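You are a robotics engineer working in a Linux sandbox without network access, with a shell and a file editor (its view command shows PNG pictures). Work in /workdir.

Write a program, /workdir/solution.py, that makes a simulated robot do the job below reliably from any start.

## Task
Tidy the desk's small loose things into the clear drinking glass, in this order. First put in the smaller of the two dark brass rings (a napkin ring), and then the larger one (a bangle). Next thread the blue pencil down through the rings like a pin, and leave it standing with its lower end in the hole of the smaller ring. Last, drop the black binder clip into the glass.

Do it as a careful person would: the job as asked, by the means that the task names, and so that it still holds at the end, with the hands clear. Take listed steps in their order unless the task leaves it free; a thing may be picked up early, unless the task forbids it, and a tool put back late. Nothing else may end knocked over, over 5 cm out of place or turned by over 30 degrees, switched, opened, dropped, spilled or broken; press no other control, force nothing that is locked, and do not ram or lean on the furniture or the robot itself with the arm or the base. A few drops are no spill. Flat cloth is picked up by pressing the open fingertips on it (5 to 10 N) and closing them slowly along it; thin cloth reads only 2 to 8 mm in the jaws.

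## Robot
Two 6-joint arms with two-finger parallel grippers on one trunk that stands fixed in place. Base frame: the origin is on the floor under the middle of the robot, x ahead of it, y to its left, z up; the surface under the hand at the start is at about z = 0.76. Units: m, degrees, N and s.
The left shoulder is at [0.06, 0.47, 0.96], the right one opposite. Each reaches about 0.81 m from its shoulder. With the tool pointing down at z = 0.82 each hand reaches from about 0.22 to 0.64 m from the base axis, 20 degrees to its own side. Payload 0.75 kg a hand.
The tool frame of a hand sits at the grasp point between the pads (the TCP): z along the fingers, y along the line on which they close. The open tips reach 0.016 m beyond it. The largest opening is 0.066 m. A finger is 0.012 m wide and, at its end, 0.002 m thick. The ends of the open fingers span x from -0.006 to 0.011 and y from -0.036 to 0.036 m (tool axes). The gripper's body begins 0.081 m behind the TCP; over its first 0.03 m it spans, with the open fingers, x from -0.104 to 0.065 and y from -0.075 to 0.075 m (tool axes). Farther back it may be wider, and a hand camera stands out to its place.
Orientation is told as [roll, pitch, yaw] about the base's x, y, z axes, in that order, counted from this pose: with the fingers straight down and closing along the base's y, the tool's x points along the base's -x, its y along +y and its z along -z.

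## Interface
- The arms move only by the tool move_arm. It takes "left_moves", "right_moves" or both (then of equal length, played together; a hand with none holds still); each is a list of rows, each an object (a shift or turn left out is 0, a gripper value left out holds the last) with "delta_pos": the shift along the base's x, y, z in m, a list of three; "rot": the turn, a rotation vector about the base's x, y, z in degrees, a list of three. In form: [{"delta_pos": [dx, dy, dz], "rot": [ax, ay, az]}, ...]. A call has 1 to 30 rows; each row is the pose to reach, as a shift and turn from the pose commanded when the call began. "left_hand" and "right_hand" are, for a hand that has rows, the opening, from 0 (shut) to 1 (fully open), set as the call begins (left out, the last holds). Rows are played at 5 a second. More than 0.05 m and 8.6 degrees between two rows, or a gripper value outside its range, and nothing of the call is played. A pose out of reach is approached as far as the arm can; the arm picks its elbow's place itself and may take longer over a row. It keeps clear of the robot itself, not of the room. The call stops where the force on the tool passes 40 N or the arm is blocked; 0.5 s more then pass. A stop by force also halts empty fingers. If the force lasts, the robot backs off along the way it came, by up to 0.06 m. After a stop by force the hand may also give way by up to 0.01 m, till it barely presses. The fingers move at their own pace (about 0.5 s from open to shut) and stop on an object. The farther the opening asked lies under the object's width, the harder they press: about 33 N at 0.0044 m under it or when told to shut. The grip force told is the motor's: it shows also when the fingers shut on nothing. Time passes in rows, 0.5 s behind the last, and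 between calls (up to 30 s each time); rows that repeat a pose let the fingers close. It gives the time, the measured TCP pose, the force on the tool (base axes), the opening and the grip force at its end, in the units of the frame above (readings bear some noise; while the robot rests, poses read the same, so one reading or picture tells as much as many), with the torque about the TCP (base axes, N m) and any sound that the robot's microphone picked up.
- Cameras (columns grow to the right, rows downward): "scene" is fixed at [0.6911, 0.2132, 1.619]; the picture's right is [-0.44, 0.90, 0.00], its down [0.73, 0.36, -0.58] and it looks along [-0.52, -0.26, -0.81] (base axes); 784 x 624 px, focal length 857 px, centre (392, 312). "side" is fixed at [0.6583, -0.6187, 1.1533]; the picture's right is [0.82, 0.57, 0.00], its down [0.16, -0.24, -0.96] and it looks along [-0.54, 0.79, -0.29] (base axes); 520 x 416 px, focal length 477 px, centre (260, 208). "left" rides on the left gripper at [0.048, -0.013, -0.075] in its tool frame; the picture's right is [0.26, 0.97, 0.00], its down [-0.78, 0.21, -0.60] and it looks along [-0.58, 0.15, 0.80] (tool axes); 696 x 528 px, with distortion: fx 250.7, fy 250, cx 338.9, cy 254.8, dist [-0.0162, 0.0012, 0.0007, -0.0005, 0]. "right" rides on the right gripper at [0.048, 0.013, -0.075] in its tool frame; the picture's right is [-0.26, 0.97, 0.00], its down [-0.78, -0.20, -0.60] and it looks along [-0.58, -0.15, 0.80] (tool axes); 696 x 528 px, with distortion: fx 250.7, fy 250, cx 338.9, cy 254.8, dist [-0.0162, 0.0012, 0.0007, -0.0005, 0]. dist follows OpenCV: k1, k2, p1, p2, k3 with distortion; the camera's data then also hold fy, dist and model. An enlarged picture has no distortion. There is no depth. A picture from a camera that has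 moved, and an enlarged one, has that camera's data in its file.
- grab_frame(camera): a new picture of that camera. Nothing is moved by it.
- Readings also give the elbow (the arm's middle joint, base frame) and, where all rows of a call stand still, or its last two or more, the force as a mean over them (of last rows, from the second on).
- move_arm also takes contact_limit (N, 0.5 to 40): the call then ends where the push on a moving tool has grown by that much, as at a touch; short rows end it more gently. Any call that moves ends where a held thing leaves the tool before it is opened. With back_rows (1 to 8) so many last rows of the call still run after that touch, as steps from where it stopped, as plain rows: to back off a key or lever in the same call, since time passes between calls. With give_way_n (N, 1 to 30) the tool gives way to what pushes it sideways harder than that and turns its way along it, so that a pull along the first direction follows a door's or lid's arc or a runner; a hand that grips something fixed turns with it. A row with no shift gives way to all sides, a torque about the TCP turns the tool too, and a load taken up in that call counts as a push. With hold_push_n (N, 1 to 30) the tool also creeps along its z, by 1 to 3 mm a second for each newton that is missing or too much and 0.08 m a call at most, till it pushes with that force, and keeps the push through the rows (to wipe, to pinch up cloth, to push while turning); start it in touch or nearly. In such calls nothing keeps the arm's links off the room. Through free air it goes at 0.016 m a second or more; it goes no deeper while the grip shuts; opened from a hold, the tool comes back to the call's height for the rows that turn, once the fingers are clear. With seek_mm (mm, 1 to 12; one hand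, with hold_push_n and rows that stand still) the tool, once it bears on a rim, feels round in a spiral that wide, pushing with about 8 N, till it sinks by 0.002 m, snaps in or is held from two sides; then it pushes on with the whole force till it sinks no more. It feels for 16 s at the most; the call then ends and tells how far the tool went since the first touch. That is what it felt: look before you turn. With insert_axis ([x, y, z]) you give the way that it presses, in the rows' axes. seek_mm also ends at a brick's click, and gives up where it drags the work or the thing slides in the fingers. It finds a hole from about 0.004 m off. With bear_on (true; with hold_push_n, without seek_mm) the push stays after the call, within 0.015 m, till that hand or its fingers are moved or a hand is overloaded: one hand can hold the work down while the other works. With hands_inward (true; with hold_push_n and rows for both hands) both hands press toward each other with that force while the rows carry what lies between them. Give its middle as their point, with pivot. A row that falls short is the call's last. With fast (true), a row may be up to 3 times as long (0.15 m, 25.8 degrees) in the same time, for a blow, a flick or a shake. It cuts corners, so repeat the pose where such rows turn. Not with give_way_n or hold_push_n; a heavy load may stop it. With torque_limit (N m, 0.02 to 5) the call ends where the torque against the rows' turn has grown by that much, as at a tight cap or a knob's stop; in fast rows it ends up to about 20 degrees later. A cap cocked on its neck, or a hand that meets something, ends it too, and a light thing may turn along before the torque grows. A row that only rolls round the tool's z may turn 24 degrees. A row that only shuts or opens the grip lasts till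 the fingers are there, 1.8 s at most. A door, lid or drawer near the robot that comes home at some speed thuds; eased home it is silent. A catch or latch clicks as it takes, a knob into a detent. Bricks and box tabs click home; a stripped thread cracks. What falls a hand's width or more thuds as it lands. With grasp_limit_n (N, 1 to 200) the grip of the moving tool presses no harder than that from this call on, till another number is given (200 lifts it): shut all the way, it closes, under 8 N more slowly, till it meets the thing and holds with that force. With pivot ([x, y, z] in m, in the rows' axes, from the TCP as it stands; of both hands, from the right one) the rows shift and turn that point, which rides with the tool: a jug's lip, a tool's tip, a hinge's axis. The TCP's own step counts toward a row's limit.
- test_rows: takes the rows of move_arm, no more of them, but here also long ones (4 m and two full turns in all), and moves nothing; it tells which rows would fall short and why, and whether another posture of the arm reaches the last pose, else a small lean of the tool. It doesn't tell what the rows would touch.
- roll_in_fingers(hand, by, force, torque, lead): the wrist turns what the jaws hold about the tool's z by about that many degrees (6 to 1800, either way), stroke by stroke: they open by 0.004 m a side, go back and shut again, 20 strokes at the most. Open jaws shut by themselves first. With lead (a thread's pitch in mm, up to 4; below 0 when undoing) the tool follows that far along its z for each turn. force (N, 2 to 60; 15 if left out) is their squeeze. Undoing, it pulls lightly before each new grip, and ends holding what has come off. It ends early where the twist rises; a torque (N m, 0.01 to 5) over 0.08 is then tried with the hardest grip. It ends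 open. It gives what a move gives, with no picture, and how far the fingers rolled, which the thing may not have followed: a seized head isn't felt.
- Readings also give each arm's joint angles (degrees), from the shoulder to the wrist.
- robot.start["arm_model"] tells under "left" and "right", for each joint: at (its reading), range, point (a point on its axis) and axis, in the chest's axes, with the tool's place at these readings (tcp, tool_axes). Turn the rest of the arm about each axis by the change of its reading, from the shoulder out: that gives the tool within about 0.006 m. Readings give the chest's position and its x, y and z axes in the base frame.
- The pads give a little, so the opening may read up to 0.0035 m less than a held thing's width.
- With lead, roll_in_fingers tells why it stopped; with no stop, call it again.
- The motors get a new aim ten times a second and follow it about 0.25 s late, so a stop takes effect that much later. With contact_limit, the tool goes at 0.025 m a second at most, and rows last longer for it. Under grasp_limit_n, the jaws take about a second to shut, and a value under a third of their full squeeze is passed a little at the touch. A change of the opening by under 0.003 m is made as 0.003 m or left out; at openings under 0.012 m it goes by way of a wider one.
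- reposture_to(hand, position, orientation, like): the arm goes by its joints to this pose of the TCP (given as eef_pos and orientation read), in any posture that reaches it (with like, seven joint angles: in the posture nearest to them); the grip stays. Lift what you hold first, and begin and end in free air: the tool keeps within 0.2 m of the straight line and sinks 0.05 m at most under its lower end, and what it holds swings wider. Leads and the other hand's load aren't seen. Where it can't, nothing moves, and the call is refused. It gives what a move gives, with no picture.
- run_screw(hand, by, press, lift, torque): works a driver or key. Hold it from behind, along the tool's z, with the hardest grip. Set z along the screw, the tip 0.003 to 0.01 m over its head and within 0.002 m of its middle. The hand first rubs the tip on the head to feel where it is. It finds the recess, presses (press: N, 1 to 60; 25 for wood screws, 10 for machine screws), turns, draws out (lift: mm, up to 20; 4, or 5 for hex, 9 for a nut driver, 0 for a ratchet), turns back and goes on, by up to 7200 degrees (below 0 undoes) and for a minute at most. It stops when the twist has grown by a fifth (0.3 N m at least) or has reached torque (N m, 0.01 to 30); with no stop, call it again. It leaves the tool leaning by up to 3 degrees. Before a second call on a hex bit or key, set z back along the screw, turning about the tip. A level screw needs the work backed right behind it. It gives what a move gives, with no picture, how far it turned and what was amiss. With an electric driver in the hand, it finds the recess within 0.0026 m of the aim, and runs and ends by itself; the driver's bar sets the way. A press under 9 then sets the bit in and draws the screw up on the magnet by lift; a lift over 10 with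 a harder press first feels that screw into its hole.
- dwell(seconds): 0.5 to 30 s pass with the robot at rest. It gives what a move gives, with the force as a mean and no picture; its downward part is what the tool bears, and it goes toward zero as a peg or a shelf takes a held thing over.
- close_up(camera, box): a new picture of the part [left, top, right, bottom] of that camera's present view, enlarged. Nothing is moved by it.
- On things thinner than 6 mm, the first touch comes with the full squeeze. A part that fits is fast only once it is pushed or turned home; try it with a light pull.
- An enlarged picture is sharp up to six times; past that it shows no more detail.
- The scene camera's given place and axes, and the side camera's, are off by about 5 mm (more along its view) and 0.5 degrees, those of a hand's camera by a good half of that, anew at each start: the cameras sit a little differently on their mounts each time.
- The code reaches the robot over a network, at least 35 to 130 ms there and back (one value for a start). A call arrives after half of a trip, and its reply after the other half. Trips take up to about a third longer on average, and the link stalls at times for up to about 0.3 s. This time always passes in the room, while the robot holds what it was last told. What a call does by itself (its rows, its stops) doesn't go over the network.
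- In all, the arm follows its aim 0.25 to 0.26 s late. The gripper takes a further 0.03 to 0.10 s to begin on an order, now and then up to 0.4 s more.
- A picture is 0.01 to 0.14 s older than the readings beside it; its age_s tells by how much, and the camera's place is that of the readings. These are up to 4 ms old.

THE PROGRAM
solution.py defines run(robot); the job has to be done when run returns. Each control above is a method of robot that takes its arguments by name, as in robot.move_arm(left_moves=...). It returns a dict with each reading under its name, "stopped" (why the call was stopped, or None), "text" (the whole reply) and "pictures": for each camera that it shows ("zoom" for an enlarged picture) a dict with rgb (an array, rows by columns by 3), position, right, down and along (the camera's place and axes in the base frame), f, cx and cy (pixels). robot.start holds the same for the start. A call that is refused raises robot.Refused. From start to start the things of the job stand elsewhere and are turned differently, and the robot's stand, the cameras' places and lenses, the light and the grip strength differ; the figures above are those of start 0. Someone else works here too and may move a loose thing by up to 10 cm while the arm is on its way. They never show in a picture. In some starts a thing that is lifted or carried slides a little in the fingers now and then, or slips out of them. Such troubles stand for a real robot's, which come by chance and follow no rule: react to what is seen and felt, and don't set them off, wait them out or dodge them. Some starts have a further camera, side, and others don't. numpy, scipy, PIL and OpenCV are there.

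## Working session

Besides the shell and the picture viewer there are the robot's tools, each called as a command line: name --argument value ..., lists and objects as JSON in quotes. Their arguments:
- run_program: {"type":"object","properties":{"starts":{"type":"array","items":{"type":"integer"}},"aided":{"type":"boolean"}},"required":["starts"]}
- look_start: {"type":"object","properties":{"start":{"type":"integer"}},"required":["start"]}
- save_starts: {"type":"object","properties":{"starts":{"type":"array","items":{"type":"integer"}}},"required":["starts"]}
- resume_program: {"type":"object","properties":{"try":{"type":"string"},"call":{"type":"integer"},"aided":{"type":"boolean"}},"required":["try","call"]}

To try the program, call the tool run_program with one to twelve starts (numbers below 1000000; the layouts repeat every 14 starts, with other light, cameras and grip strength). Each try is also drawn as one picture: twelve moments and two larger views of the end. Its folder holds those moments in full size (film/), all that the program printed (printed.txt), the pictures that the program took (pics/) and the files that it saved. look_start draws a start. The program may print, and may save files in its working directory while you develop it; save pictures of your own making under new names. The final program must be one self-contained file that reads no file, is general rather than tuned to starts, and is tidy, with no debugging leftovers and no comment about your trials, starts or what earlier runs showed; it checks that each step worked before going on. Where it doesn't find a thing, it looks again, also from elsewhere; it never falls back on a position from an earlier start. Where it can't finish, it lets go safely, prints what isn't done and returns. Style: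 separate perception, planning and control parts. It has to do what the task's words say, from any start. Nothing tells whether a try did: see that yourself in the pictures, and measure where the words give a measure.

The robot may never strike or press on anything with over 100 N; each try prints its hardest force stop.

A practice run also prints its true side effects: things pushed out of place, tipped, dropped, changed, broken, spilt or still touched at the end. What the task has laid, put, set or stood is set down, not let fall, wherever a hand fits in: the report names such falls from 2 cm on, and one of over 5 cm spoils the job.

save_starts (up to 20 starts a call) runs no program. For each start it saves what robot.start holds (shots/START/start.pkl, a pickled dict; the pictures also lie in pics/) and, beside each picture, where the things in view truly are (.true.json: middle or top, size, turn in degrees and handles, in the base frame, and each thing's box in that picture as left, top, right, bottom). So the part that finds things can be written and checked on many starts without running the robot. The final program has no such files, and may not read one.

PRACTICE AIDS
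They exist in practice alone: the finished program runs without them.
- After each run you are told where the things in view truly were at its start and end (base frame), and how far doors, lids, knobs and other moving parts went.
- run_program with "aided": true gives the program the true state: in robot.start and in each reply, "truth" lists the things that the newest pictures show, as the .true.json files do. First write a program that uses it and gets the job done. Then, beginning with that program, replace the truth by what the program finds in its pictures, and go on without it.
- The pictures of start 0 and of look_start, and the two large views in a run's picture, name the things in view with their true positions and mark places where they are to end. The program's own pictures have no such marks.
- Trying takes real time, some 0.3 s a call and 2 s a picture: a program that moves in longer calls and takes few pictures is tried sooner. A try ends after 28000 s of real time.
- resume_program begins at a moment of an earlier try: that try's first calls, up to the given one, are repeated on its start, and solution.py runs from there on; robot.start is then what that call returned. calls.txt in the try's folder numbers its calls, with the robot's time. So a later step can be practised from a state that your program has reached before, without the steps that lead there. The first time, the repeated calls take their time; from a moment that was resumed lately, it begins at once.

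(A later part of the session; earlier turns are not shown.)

```bash
cd /workdir; ls; wc -l src/*.py; ls runs | tail -20; cat dev/mk.sh
```

```text
bak
dev
mont.py
pics
runs
shots
solution.py
src
start0
tab.py
v
   243 src/00_base.py
   176 src/10_camera.py
   363 src/20_things.py
   275 src/25_room.py
    82 src/27_watch.py
   452 src/30_plan.py
   161 src/40_control.py
   237 src/45_hands.py
   161 src/50_job.py
  2150 total
024_start25
024_start26
025_start27
025_start28
025_start29
025_start30
025_start31
025_start32
025_start33
025_start34
025_start35
025_start36
025_start37
025_start38
026_start39
026_start40
026_start41
026_start42
026_start43
026_start44
#!/bin/sh
cd /workdir; if [ "$1" = final ]; then cat src/*.py > solution.py; else cat src/*.py dev/tail.py > solution.py; fi; python -c "import ast;ast.parse(open('solution.py').read())"; python -m pyflakes solution.py 2>/dev/null | head
```

```bash
cd /workdir; cat src/00_base.py; cat src/40_control.py
```

```text
"""Put two brass rings, a pencil and a binder clip into a drinking glass.

The parts of this file: geometry, perception, planning, control, and the job itself.
Lengths are in metres and angles in degrees, in the robot's base frame.
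"""
import copy
from dataclasses import dataclass, field, replace
from functools import partial

import cv2
import numpy as np
from scipy import ndimage
from scipy.optimize import least_squares
from scipy.spatial import cKDTree
from scipy.spatial.transform import Rotation

# ======================================================================================
# Geometry
# ======================================================================================

UP = np.array([0.0, 0.0, 1.0])
LEVEL = np.array([1.0, 1.0, 0.0])
TOOL_DOWN = np.diag([-1.0, 1.0, -1.0])
DESK_Z = 0.76

FULL_GAP = 0.066
TIP = np.array([0.0025, 0.0, 0.016])

RING, BANGLE, PENCIL, CLIP, GLASS = "napkin ring", "bangle", "pencil", "binder clip", "glass"
RADIUS = {RING: 0.0196, BANGLE: 0.0294, GLASS: 0.0387}
TUBE = 0.006
RIM_Z = DESK_Z + 0.092
FLOOR_Z = DESK_Z + 0.012
PENCIL_LENGTH = 0.172
PENCIL_BLUE = (0.016, 0.150)
REST_Z = {RING: DESK_Z + TUBE, BANGLE: DESK_Z + TUBE, PENCIL: DESK_Z + 0.004, CLIP: DESK_Z + 0.006,
          GLASS: RIM_Z - 0.001}


def unit(v):
    v = np.asarray(v, float)
    return v / np.maximum(np.linalg.norm(v, axis=-1, keepdims=True), 1e-12)


def norm(v):
    return float(np.linalg.norm(v))


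def turn(rotvec):
    """The rotation matrix of a rotation vector."""
    return Rotation.from_rotvec(np.asarray(rotvec, float), degrees=True).as_matrix()


def turn_between(first, second):
    """The rotation vector that takes one orientation to another."""
    return Rotation.from_matrix(second @ first.T).as_rotvec(degrees=True)


def heading(azimuth):
    """The level unit vector of an azimuth."""
    a = np.radians(azimuth)
    return np.stack([np.cos(a), np.sin(a), np.zeros_like(a)], axis=-1)


def azimuth_of(v):
    return float(np.degrees(np.arctan2(v[1], v[0])))


def angle_between(a, b):
    return float(np.degrees(np.arccos(np.clip(unit(a) @ unit(b), -1, 1))))


def at_height(point, z):
    return point * LEVEL + np.multiply.outer(z, UP)


def aimed(axes, way, wanted):
    """Tool axes, turned as little as need be for a direction in them to lie along a direction in the room."""
    now = axes @ way
    angle = np.degrees(np.arccos(np.clip(now @ wanted, -1, 1)))
    return turn(unit(np.cross(now, wanted)) * angle[..., None]) @ axes


def axis_turn(axis, angle):
    """Rotation matrices about a base axis (0, 1 or 2), for one angle or an array of them."""
    a = np.radians(np.asarray(angle, float))
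    i, j = (axis + 1) % 3, (axis + 2) % 3
    m = np.zeros(a.shape + (3, 3))
    m[..., axis, axis] = 1
    m[..., i, i] = m[..., j, j] = np.cos(a)
    m[..., j, i] = np.sin(a)
    m[..., i, j] = -np.sin(a)
    return m


def tool_axes(yaw, pitch):
    """The tool's axes with its camera facing an azimuth, and its fingers raised that way from straight down."""
    return axis_turn(2, yaw) @ axis_turn(1, -np.asarray(pitch, float)) @ TOOL_DOWN


def finger_edge(back, gap, x_side, y_side, outer=True):
    """Points on one long edge of a finger, so far back from its tip, in tool axes."""
    wide = 0.005 + 0.26 * np.minimum(back, 0.07)
    thick = 0.0035 + (0.33 if x_side else 0.44) * np.minimum(back, 0.055) if outer else 0.06 * back
    return np.stack([TIP[0] + x_side * wide, y_side * (gap / 2 + thick), TIP[2] - back], axis=-1)


def circle(radius, count):
    return radius * heading(np.arange(count) * 360.0 / count)


def tipped(tilts):
    """The rotation matrices of level rotation vectors, which are given as rows of (x, y)."""
    return turn(np.column_stack([tilts, np.zeros(len(tilts))]))


@dataclass
class Thing:
    """Where a thing is.

    The point is the centre of a ring, of the glass's rim or of the clip's body, or the pencil's tip.
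    The way is a ring's axis, the way the pencil points, or the way the clip's handles point.
    """
    kind: str
    point: np.ndarray
    way: np.ndarray = field(default_factory=UP.copy)
    score: float = 0.0

    def placed(self, pos, axes):
        """A thing given in tool axes, in the room."""
        return replace(self, point=pos + axes @ self.point, way=axes @ self.way)

    def held(self, pos, axes):
        """A thing given in the room, in tool axes."""
        return replace(self, point=(self.point - pos) @ axes, way=self.way @ axes)

    def frame(self):
        """Axes whose third is the thing's way."""
        first = unit(np.cross([0.3, 0.95, 0.1], self.way))
        return np.column_stack([first, np.cross(self.way, first), self.way])

    def spine(self):
        """The centres of a chain of balls that fills the thing, and the balls' radius."""
        if self.kind == PENCIL:
            return self.point - np.linspace(0, PENCIL_LENGTH, 18)[:, None] * self.way, 0.005
        if self.kind == CLIP:
            return self.point + np.linspace(0, 0.032, 4)[:, None] * self.way, 0.015
        return self.point + circle(RADIUS[self.kind], 16) @ self.frame().T, TUBE

    def middle(self):
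        return self.point - (self.kind == PENCIL) * PENCIL_LENGTH / 2 * self.way

    def apart(self, other):
        """How far the parts of a thing on the desk lie from where they do in another sighting, at most."""
        return float(np.linalg.norm((self.spine()[0] - other.spine()[0])[:, :2], axis=1).max())

    def distance(self, points):
        """How far some points are from the thing's surface."""
        centres, radius = self.spine()
        along = (points - self.point) @ self.way
        out = np.linalg.norm(points - self.point - along[..., None] * self.way, axis=-1)
        if self.kind in RADIUS:
            return np.hypot(out - RADIUS[self.kind], along) - radius
        ends = (centres - self.point) @ self.way
        return np.hypot(out, along - np.clip(along, ends.min(), ends.max())) - radius


class Kinematics:
    """One arm: waist, shoulder, elbow, forearm roll, wrist pitch and wrist roll.

    The hand truly lies a little off its readings: turned by the skew, and shifted by the offset.
    """

    JOINTS = [0, 1, 3, 4, 5, 6]
    FLANGE = np.array([[0.0, 0.0, 1.0], [0.0, 1.0, 0.0], [-1.0, 0.0, 0.0]])

    def __init__(self, model, chest):
        points = np.array(model["point"])
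        shoulder, elbow, wrist = points[1], points[3], points[5]
        self.shoulder = shoulder + np.round(chest, 3)
        self.upper = norm(elbow - shoulder)
        self.fore = norm(wrist - elbow)
        self.hand = norm(np.array(model["tcp"]) - wrist)
        self.crank = angle_between(elbow - shoulder, UP) - model["at"][1]
        spin = np.sign(model["axis"][0][2])
        self.signs = np.array([spin, 1, 1, spin, 1, spin])
        self.limits = np.sort(np.array(model["range"])[self.JOINTS] * self.signs[:, None])
        self.skew, self.offset = np.eye(3), np.zeros(3)

    def from_reading(self, angles):
        return np.array(angles)[self.JOINTS] * self.signs

    def chain(self, q):
        """Elbow, wrist, TCP and tool axes for joint angles, as the robot reckons them."""
        q = np.asarray(q, float)
        waist = axis_turn(2, q[..., 0])
        elbow = self.shoulder + self.upper * (waist @ axis_turn(1, q[..., 1] + self.crank))[..., 2]
        fore = waist @ axis_turn(1, q[..., 1] + q[..., 2] - 90)
        wrist = elbow + self.fore * fore[..., 0]
        axes = fore @ axis_turn(0, q[..., 3]) @ axis_turn(1, q[..., 4]) @ axis_turn(0, q[..., 5]) @ self.FLANGE
        return elbow, wrist, wrist + self.hand * axes[..., 2], axes

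    def corrected(self, pos, axes):
        return pos + self.offset, self.skew @ axes

    def pose(self, q):
        return self.corrected(*self.chain(q)[2:])

    def to_wrist(self, pos, axes):
        return pos - self.offset - self.hand * axes[..., 2] @ self.skew - self.shoulder

    def stretch(self, pos, axes):
        """The wrist's distance from the shoulder, as a share of the most that it can be."""
        return np.linalg.norm(self.to_wrist(pos, axes), axis=-1) / (self.upper + self.fore)

    def within_reach(self, pos, axes):
        """The place nearest to a given one, at its height, that the arm reaches with ease."""
        w = self.to_wrist(pos, axes)
        most = np.sqrt(np.maximum((0.97 * (self.upper + self.fore)) ** 2 - w[..., 2] ** 2, 0.04))
        return pos - unit(w * LEVEL) * np.maximum(np.hypot(w[..., 0], w[..., 1]) - most, 0)[..., None]

    def joints(self, pos, axes):
        """Joint angles for a pose, with the elbow up and the wrist bent down; the arm is straight if out of reach."""
        w = self.to_wrist(pos, axes)
        d = np.clip(np.linalg.norm(w, axis=-1), 0.05, 0.9995 * (self.upper + self.fore))
        lift = np.degrees(np.arccos((self.upper ** 2 + d ** 2 - self.fore ** 2) / (2 * self.upper * d)))
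        inner = np.degrees(np.arccos((self.upper ** 2 + self.fore ** 2 - d ** 2) / (2 * self.upper * self.fore)))
        waist = np.degrees(np.arctan2(w[..., 1], w[..., 0]))
        shoulder = np.degrees(np.arctan2(np.hypot(w[..., 0], w[..., 1]), w[..., 2])) - lift - self.crank
        elbow = 180 - inner + self.crank
        fore = axis_turn(2, waist) @ axis_turn(1, shoulder + elbow - 90)
        m = np.swapaxes(fore, -1, -2) @ self.skew.T @ axes @ self.FLANGE.T
        wrist = np.degrees([np.arctan2(m[..., 1, 0], -m[..., 2, 0]), np.arccos(np.clip(m[..., 0, 0], -1, 1)),
                            np.arctan2(m[..., 0, 1], m[..., 0, 2])])
        return np.stack([waist, shoulder, elbow, *wrist], axis=-1)

    def jacobian(self, q):
        """Shift of the TCP and turn of the tool per degree of each joint."""
        pos, axes = self.pose(q)
        moved, turned = self.pose(q + 0.01 * np.eye(6))
        spins = Rotation.from_matrix(turned @ axes.T).as_rotvec(degrees=True)
        return (moved - pos).T / 0.01, spins.T / 0.01


# ======================================================================================
# Control
# ======================================================================================


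class Trouble(Exception):
    """A step did not work out."""


class Arm:
    """Moves one arm, and makes up for the play that friction leaves in its joints."""

    PLAY = np.array([0.11, 1.0, 0.3, 0.11, 0.11, 0.12])
    ROWS_PER_CALL = 30
    BEARING = 11.5

    def __init__(self, rig, side):
        self.rig, self.side = rig, side
        start = rig.reading
        self.kin = Kinematics(start["arm_model"][side], start["chest position"])
        self.forget_command()

    def forget_command(self):
        self.command = self.q
        self.slack = np.zeros(6)

    def read(self, name):
        return self.rig.reading[f"{self.side}_{name}"]

    @property
    def q(self):
        return self.kin.from_reading(self.read("joint angles"))

    @property
    def told_pose(self):
        axes = Rotation.from_euler("xyz", self.read("orientation"), degrees=True).as_matrix() @ TOOL_DOWN
        return np.array(self.read("eef_pos")), axes

    @property
    def pos(self):
        return self.kin.corrected(*self.told_pose)[0]

    @property
    def axes(self):
        return self.kin.corrected(*self.told_pose)[1]

    @property
    def gap(self):
        return self.read("finger_gap")

    @property
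    def droop(self):
        """How far the joints lag behind their command, beyond what friction accounts for."""
        return self.command - self.q - self.slack * self.play(self.q)

    def on_own_side(self, place):
        """A place that is given for the left arm, mirrored for the right one."""
        return np.array(place) * [1, np.sign(self.kin.shoulder[1]), 1]

    def play(self, q):
        """Half the width of each joint's dead band; the shoulder's grows with its load."""
        reach = norm((self.kin.chain(q)[1] - self.kin.shoulder)[:2])
        return self.PLAY + np.array([0, 0.9 * max(reach - 0.35, 0), 0, 0, 0, 0])

    def send(self, rows, gap=None):
        options = {f"{self.side}_moves": [{"delta_pos": shift.tolist(), "rot": spin.tolist()} for shift, spin in rows]}
        if gap is not None:
            options[f"{self.side}_hand"] = float(np.clip(gap / FULL_GAP, 0, 1))
        try:
            self.rig.reading = self.rig.robot.move_arm(**options)
        except self.rig.robot.Refused as refusal:
            raise Trouble(f"a move was refused: {refusal}") from refusal
        if self.rig.reading["stopped"]:
            self.forget_command()
            raise Trouble(f"a move was stopped: {self.rig.reading['stopped']}")

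    def drive(self, aims, gap=None):
        """Command a list of joint angles, in rows that are short enough."""
        commands = [self.command]
        for aim in aims:
            pos, axes = self.kin.chain([commands[-1], aim])[2:]
            parts = 1 + int(max(norm(pos[1] - pos[0]) / 0.047, norm(turn_between(*axes)) / 8.2))
            commands.extend(np.linspace(commands[-1], aim, parts + 1)[1:])
        for first in range(0, len(commands) - 1, self.ROWS_PER_CALL):
            part = commands[first:first + self.ROWS_PER_CALL + 1]
            pos, axes = self.kin.chain(part)[2:]
            self.send([(p - pos[0], turn_between(axes[0], a)) for p, a in zip(pos[1:], axes[1:])], gap)
            self.command = part[-1]
            if norm(self.told_pose[0] - pos[-1]) > 0.06:
                self.forget_command()
                raise Trouble("the arm fell short")

    def follow(self, path, gap=None):
        """Go through a list of joint angles; a joint that reverses is first taken across its dead band."""
        before, droop, aims = self.q, self.droop, []
        for q in path:
            self.slack = np.clip(self.slack + (q - before) / 0.1, -1, 1)
            aims.append(q + droop + self.slack * self.play(q))
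            before = q
        self.drive(aims, gap)

    def line(self, pos, axes=None, step=0.02, gap=None):
        """Move the TCP along a straight line."""
        q = self.q
        from_pos, from_axes = self.kin.pose(q)
        shift = pos - self.pos
        spin = np.zeros(3) if axes is None else turn_between(self.axes, axes)
        count = int(max(norm(shift) / step, norm(spin) / 5)) + 1
        share = np.linspace(0, 1, count + 1)[1:, None]
        self.follow(self.kin.joints(from_pos + share * shift, turn(share * spin) @ from_axes), gap)

    def trim(self, pos, within=0.0008, tries=3):
        """Take out a small error of position with the joints that have little play."""
        for _ in range(tries):
            error = pos - self.pos
            if not within < norm(error) < 0.02:
                return
            q = self.q
            shift, spin = self.kin.jacobian(q)
            with_shoulder = norm(error) > 0.005
            reluctance = np.diag([0.1, 0.1 if with_shoulder else 10, 0.1, 0.2, 0.1, 0.1])
            system = np.vstack([1000 * shift, (2.0 if with_shoulder else 0.3) * spin, reluctance])
            change = np.linalg.lstsq(system, np.r_[1000 * error, np.zeros(9)], rcond=None)[0]
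            self.follow([q + change])

    def feel(self, places, step=0.004):
        """Go down through some places in short steps; tells whether the hand came to bear on something first.

        If so it stops pressing: each joint is told to stay where it is, with the droop that it has in free air.
        """
        droop = self.droop
        for place in places:
            for _ in range(int(norm(place - self.pos) / step) + 3):
                before, left = self.pos, norm(place - self.pos)
                if left < 0.002:
                    break
                self.line(before + min(step / left, 1) * (place - before))
                if norm(place - self.pos) > left - step / 2 and self.read("wrist_force")[2] > self.BEARING:
                    self.slack = np.zeros(6)
                    self.drive([self.q + droop])
                    return True
        return False

    def rise(self, height):
        self.line(self.kin.within_reach(self.pos + height * UP, self.axes), step=0.012)

    def grip(self, gap):
        self.send([(np.zeros(3), np.zeros(3))] * 2, gap)


class Rig:
    """The robot, its newest readings and its two arms."""

    def __init__(self, robot):
        self.robot = robot
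        self.reading = robot.start
        self.arms = {side: Arm(self, side) for side in ("left", "right")}

    def other(self, arm):
        return next(other for other in self.arms.values() if other is not arm)
```

```bash
cd /workdir; cat src/45_hands.py
```

```text
class Hands:
    """What the hands can do; each move is planned from the room as it is known, and steered by new pictures."""

    PARK = (0.3, 0.42, 1.06)
    RIM_SEEMS_LOWER = 0.002

    def __init__(self, rig, room, watch, planner):
        self.rig, self.room, self.watch, self.planner = rig, room, watch, planner
        self.held = None

    # ---- Travelling

    def load(self, arm):
        """The thing that an arm holds, in tool axes; or None."""
        return self.held.grip.hold() if self.held and self.held.arm is arm else None

    def glance(self):
        self.watch.glance(held=self.held and self.held.grip.kind)

    def travel(self, arm, pos, axes, gap=None, lowest=0.0):
        """Take a hand to a pose through free air; the last rows go by the droop that the arm has near their end."""
        rows = self.planner.route(arm, pos, axes, arm.gap if gap is None else gap, self.load(arm), lowest)
        if rows is None:
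            raise Trouble("there is no free way for the arm")
        for part in np.split(rows, [-4] if len(rows) > 7 else []):
            arm.follow(part, gap)

    def park(self):
        """Take the empty hands out of the way, the one that is farther from the glass first."""
        for arm in sorted(self.rig.arms.values(), key=lambda arm: -norm(arm.pos - self.room.things[GLASS].point)):
            if not self.load(arm) and norm(arm.pos - arm.on_own_side(self.PARK)) > 0.03:
                self.travel(arm, arm.on_own_side(self.PARK), TOOL_DOWN)

    def post(self, observer, unlike, also=()):
        """Take an empty hand to where its camera sees the glass from another side than some eyes do."""
        view = self.planner.viewpoint(observer, unlike, also)
        if not np.isfinite(view.cost):
            raise Trouble("the hand can't look at the glass")
        self.travel(observer, view.pos, view.axes, FULL_GAP)

    def two_views(self, observer, kinds, top, also=()):
        """Views of the glass from two sides; the observer's is the last."""
        views, tried = [], [self.planner.scene_eye]
        for _ in range(3):
            self.post(observer, tried, also)
            views = views or self.watch.aligned("scene", kinds, top)
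            views += self.watch.aligned(observer.side, kinds, top)
            if len(views) > 1:
                return views
            if not views:
                self.glance()
            tried = [*tried, observer.pos] if views else [observer.pos]
        raise Trouble("the glass is not to be seen from two sides")

    # ---- On the desk

    @staticmethod
    def grips(pick):
        """Whether the jaws' opening is that of the thing."""
        return abs(pick.arm.gap - HELD_GAP[pick.grip.kind]) < (0.0045 if pick.grip.kind == PENCIL else 0.006)

    def check_hold(self):
        if self.held and not self.grips(self.held):
            raise Trouble(f"the {self.held.grip.kind} has slipped")

    def approach(self, pick):
        """Come nearer to a thing till two looks agree on where it is; gives the pose in which to grip it."""
        arm, grip, kind = pick.arm, pick.grip, pick.grip.kind
        planned = thing = self.room.things[kind]
        for back in (HIGH_LOOK, LOW_LOOK, LOW_LOOK, LOW_LOOK):
            pos, axes = grip.pose(thing.point, grip.yaw_for(thing, pick.yaw))
            lookout = arm.kin.within_reach(pos - back * axes[:, 2], axes)
            if back == HIGH_LOOK:
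                self.travel(arm, lookout, axes, FREE_GAP[kind])
            else:
                arm.line(lookout, axes)
            before, thing = thing, self.watch.thing(arm.side, kind)
            if thing is None:
                del self.room.things[kind]
                raise Trouble(f"the {kind} is not where it was")
            self.room.things[kind] = thing
            if thing.apart(planned) > 0.04:
                raise Trouble(f"the {kind} has moved")
            if back == LOW_LOOK and thing.apart(before) < 0.005:
                if self.watch.glass_moved():
                    raise Trouble("the glass has moved")
                return grip.pose(thing.point, grip.yaw_for(thing, pick.yaw))
        raise Trouble(f"the {kind} does not lie still")

    @staticmethod
    def touch_down(arm, pos, axes):
        """Feel for the desk at a pose, and leave the fingertips just over it."""
        arm.line(pos + 0.022 * UP, axes)
        arm.trim(pos + 0.022 * UP)
        arm.line(pos + 0.009 * UP, step=0.007)
        if not arm.feel([arm.pos - 0.025 * UP]):
            raise Trouble("the desk was not felt")
        arm.trim(at_height(pos, arm.pos[2] + SKIM), within=0.0005)

    def take(self, pick):
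        """Pick a thing up; jaws that stick on the desk are eased off it."""
        arm, kind = pick.arm, pick.grip.kind
        self.touch_down(arm, *self.approach(pick))
        arm.grip(0.0)
        for _ in range(4):
            if arm.gap > HELD_GAP[kind] + 0.006:
                arm.rise(0.002)
        if not self.grips(pick):
            arm.grip(FREE_GAP[kind])
            raise Trouble(f"the fingers missed the {kind}")
        self.held = pick
        del self.room.things[kind]
        arm.rise(0.03)
        self.check_hold()

    def let_go(self, gap):
        arm, self.held = self.held.arm, None
        arm.grip(gap)

    def set_down(self, place):
        arm, grip = self.held.arm, self.held.grip
        self.travel(arm, arm.kin.within_reach(place.pos + 0.04 * UP, place.axes), place.axes)
        self.touch_down(arm, place.pos, place.axes)
        self.let_go(FREE_GAP[grip.kind])
        self.room.things[grip.kind] = grip.hold().placed(place.pos, place.axes)
        arm.rise(0.04)

    def empty(self):
        """Set down whatever is still in the fingers."""
        if self.held and self.held.arm.gap > 0.002:
            self.park()
            place = self.planner.resting_place(self.held.arm, self.held.grip)
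            if not np.isfinite(place.cost):
                raise Trouble(f"there is no place to set the {self.held.grip.kind} down")
            self.set_down(place)
        self.held = None

    # ---- In the glass

    def hover(self, arm, plan, gap=None):
        """Bring a hand over the glass by a plan's stations; gives the plan, at the place where that hand sees it."""
        for _ in range(4):
            goal, planned = plan(), self.room.things[GLASS].point
            if not np.isfinite(goal.cost):
                raise Trouble("the hand can't get into the glass")
            shift, load = np.zeros(3), self.load(arm)
            for count, station in enumerate(goal.stations + 3 * goal.stations[-1:]):
                if count:
                    arm.line(station.pos + shift, station.axes)
                else:
                    self.travel(arm, station.pos, station.axes, gap)
                if count >= 2:
                    arm.trim(station.pos + shift)
                self.check_hold()
                rim = self.watch.glass(arm.side, load and load.placed(arm.pos, arm.axes), shift[2])
                if rim is None:
                    self.glance()
                    break
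                higher = np.clip(rim.point[2] + self.RIM_SEEMS_LOWER - planned[2], -0.006 if count else 0, 0.022)
                change, shift = self.room.follow_glass(rim), at_height(rim.point - planned, higher)
                if norm(shift[:2]) > 0.03 or count and change > 0.014:
                    break
                if count >= 2 and change < 0.003:
                    return goal.shifted(shift)
        raise Trouble("the glass does not stand still, or is not to be seen")

    @staticmethod
    def back_out(arm, goal):
        for station in goal.stations[:0:-1]:
            arm.line(station.pos, station.axes, step=0.012)

    def put_in(self):
        """Lower a ring or the clip into the glass, and let it go."""
        arm, grip = self.held.arm, self.held.grip
        goal = self.hover(arm, partial(self.planner.release, arm, grip))
        halfway = (goal.pos + goal.stations[-1].pos) / 2
        try:
            arm.line(halfway, goal.axes, step=0.008)
            arm.trim(halfway)
            arm.line(goal.pos, step=0.006)
            arm.trim(goal.pos, within=0.0015, tries=2)
            self.check_hold()
            self.let_go(DROP_GAP[grip.kind])
        finally:
            self.back_out(arm, goal)

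    def push_down(self, kind):
        """Push down a bangle or a clip that sticks up in the mouth of the glass, as far as it goes with ease."""
        self.park()
        arm = min(self.rig.arms.values(), key=lambda arm: self.planner.pushing(arm, kind).cost)
        goal = self.hover(arm, partial(self.planner.pushing, arm, kind), 0.0)
        try:
            arm.line(goal.inward[0], goal.axes, step=0.008)
            arm.trim(goal.inward[0])
            arm.feel(goal.inward[1:])
        finally:
            arm.rise(0.015)
            self.back_out(arm, goal)

    def thread(self):
        """Steer the pencil down its line, by the other hand's camera and the scene camera, and let it go."""
        arm, grip = self.held.arm, self.held.grip
        observer, hold, rings = self.rig.other(arm), grip.hold(), (RING, BANGLE)
        goal, planned = self.planner.release(arm, grip), self.planner.line
        if not np.isfinite(goal.cost):
            raise Trouble("the pencil can't be brought upright over the glass")
        self.travel(arm, goal.stations[0].pos, goal.axes)
        views = self.two_views(observer, (RING,), 0.2, [(goal.pos, goal.axes)])
        self.watch.in_glass(views, BANGLE)
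        self.planner.review()
        pencil, line = fit_upright_pencil(views, hold.placed(arm.pos, arm.axes), 0.015), self.planner.line
        if pencil.score < 2 or norm(line.point - planned.point) > 0.02:
            raise Trouble("the pencil is not to be seen over the glass")
        try:
            for back in (0.1, 0.05, 0.022, -0.002):
                tip = line.point - back * line.way
                for _ in range(3):
                    hold = pencil.held(arm.pos, arm.axes)
                    axes = aimed(arm.axes, hold.way, line.way) if angle_between(pencil.way, line.way) > 2.5 else arm.axes
                    arm.line(tip - axes @ hold.point, axes, step=0.01)
                    arm.trim(tip - arm.axes @ hold.point, within=0.0015, tries=2)
                    self.check_hold()
                    views = self.watch.aligned("scene", rings, 0.15) + self.watch.aligned(observer.side, rings, 0.15)
                    if not views:
                        raise Trouble("the glass is not where it was")
                    pencil = fit_upright_pencil(views, hold.placed(arm.pos, arm.axes), 0.004)
                    if norm((pencil.point - tip) * [1, 1, 0.5]) < 0.004:
                        break
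            self.let_go(DROP_GAP[PENCIL])
        finally:
            if self.held and self.grips(self.held):
                arm.line(arm.pos - max(RIM_Z + 0.03 - hold.placed(arm.pos, arm.axes).point[2], 0) * line.way)
            else:
                arm.line(arm.pos - PENCIL_RETREAT * arm.axes[:, 2])
        self.travel(arm, arm.on_own_side(self.PARK), TOOL_DOWN, lowest=self.PARK[2])
```

```bash
cd /workdir; cat src/50_job.py
```

```text
# ======================================================================================
# The job
# ======================================================================================


class Job:
    """Puts the things into the glass one by one, and looks how each has come to lie before going on."""

    ORDER = (RING, BANGLE, PENCIL, CLIP)
    LOOKOUTS = ((0.31, 0.2, 1.04), (0.47, 0.2, 1.04), (0.36, 0.32, 1.04), (0.4, 0.12, 1.02))
    TRIES, PUSHES = 10, 2

    def __init__(self, robot):
        self.rig = Rig(robot)
        self.eyes = Eyes(self.rig)
        self.room = self.survey()
        self.watch, self.planner = Watch(self.eyes, self.room), Planner(self.rig, self.room, self.eyes)
        self.hands = Hands(self.rig, self.room, self.watch, self.planner)

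    def survey(self):
        """Look at the desk from above with all cameras, till every thing is found."""
        shots = list(self.eyes.first)
        for count, place in enumerate(self.LOOKOUTS):
            for arm in self.rig.arms.values():
                arm.follow(in_rows(arm.kin, np.linspace(arm.q, arm.kin.joints(arm.on_own_side(place), TOOL_DOWN), 40)))
            shots += [self.eyes.shoot(camera) for camera in self.eyes.gains]
            things = self.eyes.calibrate(shots) if count else {}
            if len(things) == len(SURE):
                break
        if GLASS not in things:
            raise Trouble("the glass was not found")
        return Room([self.eyes.corrected(shot) for shot in shots], things)

    def inspect(self, kind):
        """Look into the glass for a thing, and at what it may have shifted there."""
        glass = self.room.things[GLASS].point
        near, far = sorted(self.rig.arms.values(), key=lambda arm: norm(arm.pos - glass))
        try:
            views = self.hands.two_views(near, (RING,), 0.1)
        except Trouble:
            self.hands.park()
            views = self.hands.two_views(far, (RING,), 0.1)
        for other in {kind} | self.room.inside - {RING}:
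            self.watch.in_glass(views, other)
        self.planner.review()

    def locate(self, kind):
        """Find a thing on the desk or in the glass, from more and more places; tells whether it was found.

        One that has left the desk is sought in the glass first, but for the clip, which is hard to make out there.
        """
        if kind not in self.room.things and kind != CLIP:
            self.inspect(kind)
        if kind not in self.room.inside:
            self.hands.park()
            self.watch.glance()
        if kind not in self.room.things:
            self.inspect(kind)
        for place in self.LOOKOUTS:
            for arm in self.rig.arms.values():
                if kind not in self.room.things:
                    self.hands.park()
                    self.hands.travel(arm, arm.on_own_side(place), TOOL_DOWN, FULL_GAP)
                    self.watch.glance(arm.side)
        return kind in self.room.things

    def bring(self, kind):
        """Take a thing into the glass, or to a place on the desk from which it can be taken there."""
        self.hands.park()
        self.planner.review()
        pick = self.planner.pick(kind)
        if not np.isfinite(pick.cost):
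            raise Trouble(f"the {kind} can't be reached")
        self.planner.failed.append(pick)
        self.hands.take(pick)
        if pick.relay:
            self.hands.set_down(pick.relay)
        else:
            self.deliver(self.hands.thread if kind == PENCIL else self.hands.put_in)
        self.planner.failed.pop()

    def deliver(self, action):
        """Bring what is held into the glass; if that fails with the thing still in hand, look again and try anew."""
        try:
            action()
        except Trouble as trouble:
            self.hands.check_hold()
            if not self.hands.held:
                raise
            print(f"{trouble}; trying again")
            self.hands.park()
            self.hands.glance()
            self.planner.review()
            action()

    def fault(self, kind):
        """What is wrong with the way a thing lies; or None."""
        if kind not in self.room.inside:
            return f"the {kind} is not in the glass"
        thing, ring = self.room.things[kind], self.room.things[RING]
        if kind == PENCIL:
            crossing = thing.point + thing.way * (ring.point - thing.point)[2] / thing.way[2]
            if norm(crossing - ring.point) > RADIUS[RING] + 0.002:
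                return "the pencil's end is not in the napkin ring"
        elif thing.point[2] > self.room.things[GLASS].point[2]:
            return f"the {kind} lies on the mouth of the glass"
        return None

    def sticks_up(self, kind):
        """Whether the bangle stands too steeply for the other things to pass, or the clip has caught on it."""
        thing = self.room.things[kind]
        return kind == BANGLE and angle_between(thing.way, UP) > 38 or kind == CLIP and thing.point[2] > RIM_Z - 0.012

    def do(self, kind):
        pushes = 0
        for _ in range(self.TRIES):
            try:
                self.hands.empty()
                if not self.locate(kind):
                    break
                if kind not in self.room.inside:
                    self.bring(kind)
                elif pushes < self.PUSHES and self.sticks_up(kind):
                    pushes += 1
                    self.hands.push_down(kind)
                    self.inspect(kind)
                else:
                    break
            except Trouble as trouble:
                print(trouble)
        if kind not in self.room.inside:
            raise Trouble(f"the {kind} could not be {'brought in' if kind in self.room.things else 'found'}")

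    def finish(self):
        """Leave the hands empty and clear of everything."""
        for _ in range(3):
            try:
                self.hands.empty()
                self.hands.park()
                return
            except Trouble as trouble:
                print(trouble)


def run(robot):
    try:
        job = Job(robot)
    except Trouble as trouble:
        print(f"Nothing is done: {trouble}")
        return
    try:
        for kind in job.ORDER:
            job.do(kind)
    except Trouble as trouble:
        print(f"Given up: {trouble}")
    finally:
        job.finish()
    for fault in filter(None, map(job.fault, job.ORDER)):
        print(f"Not done: {fault}")
```

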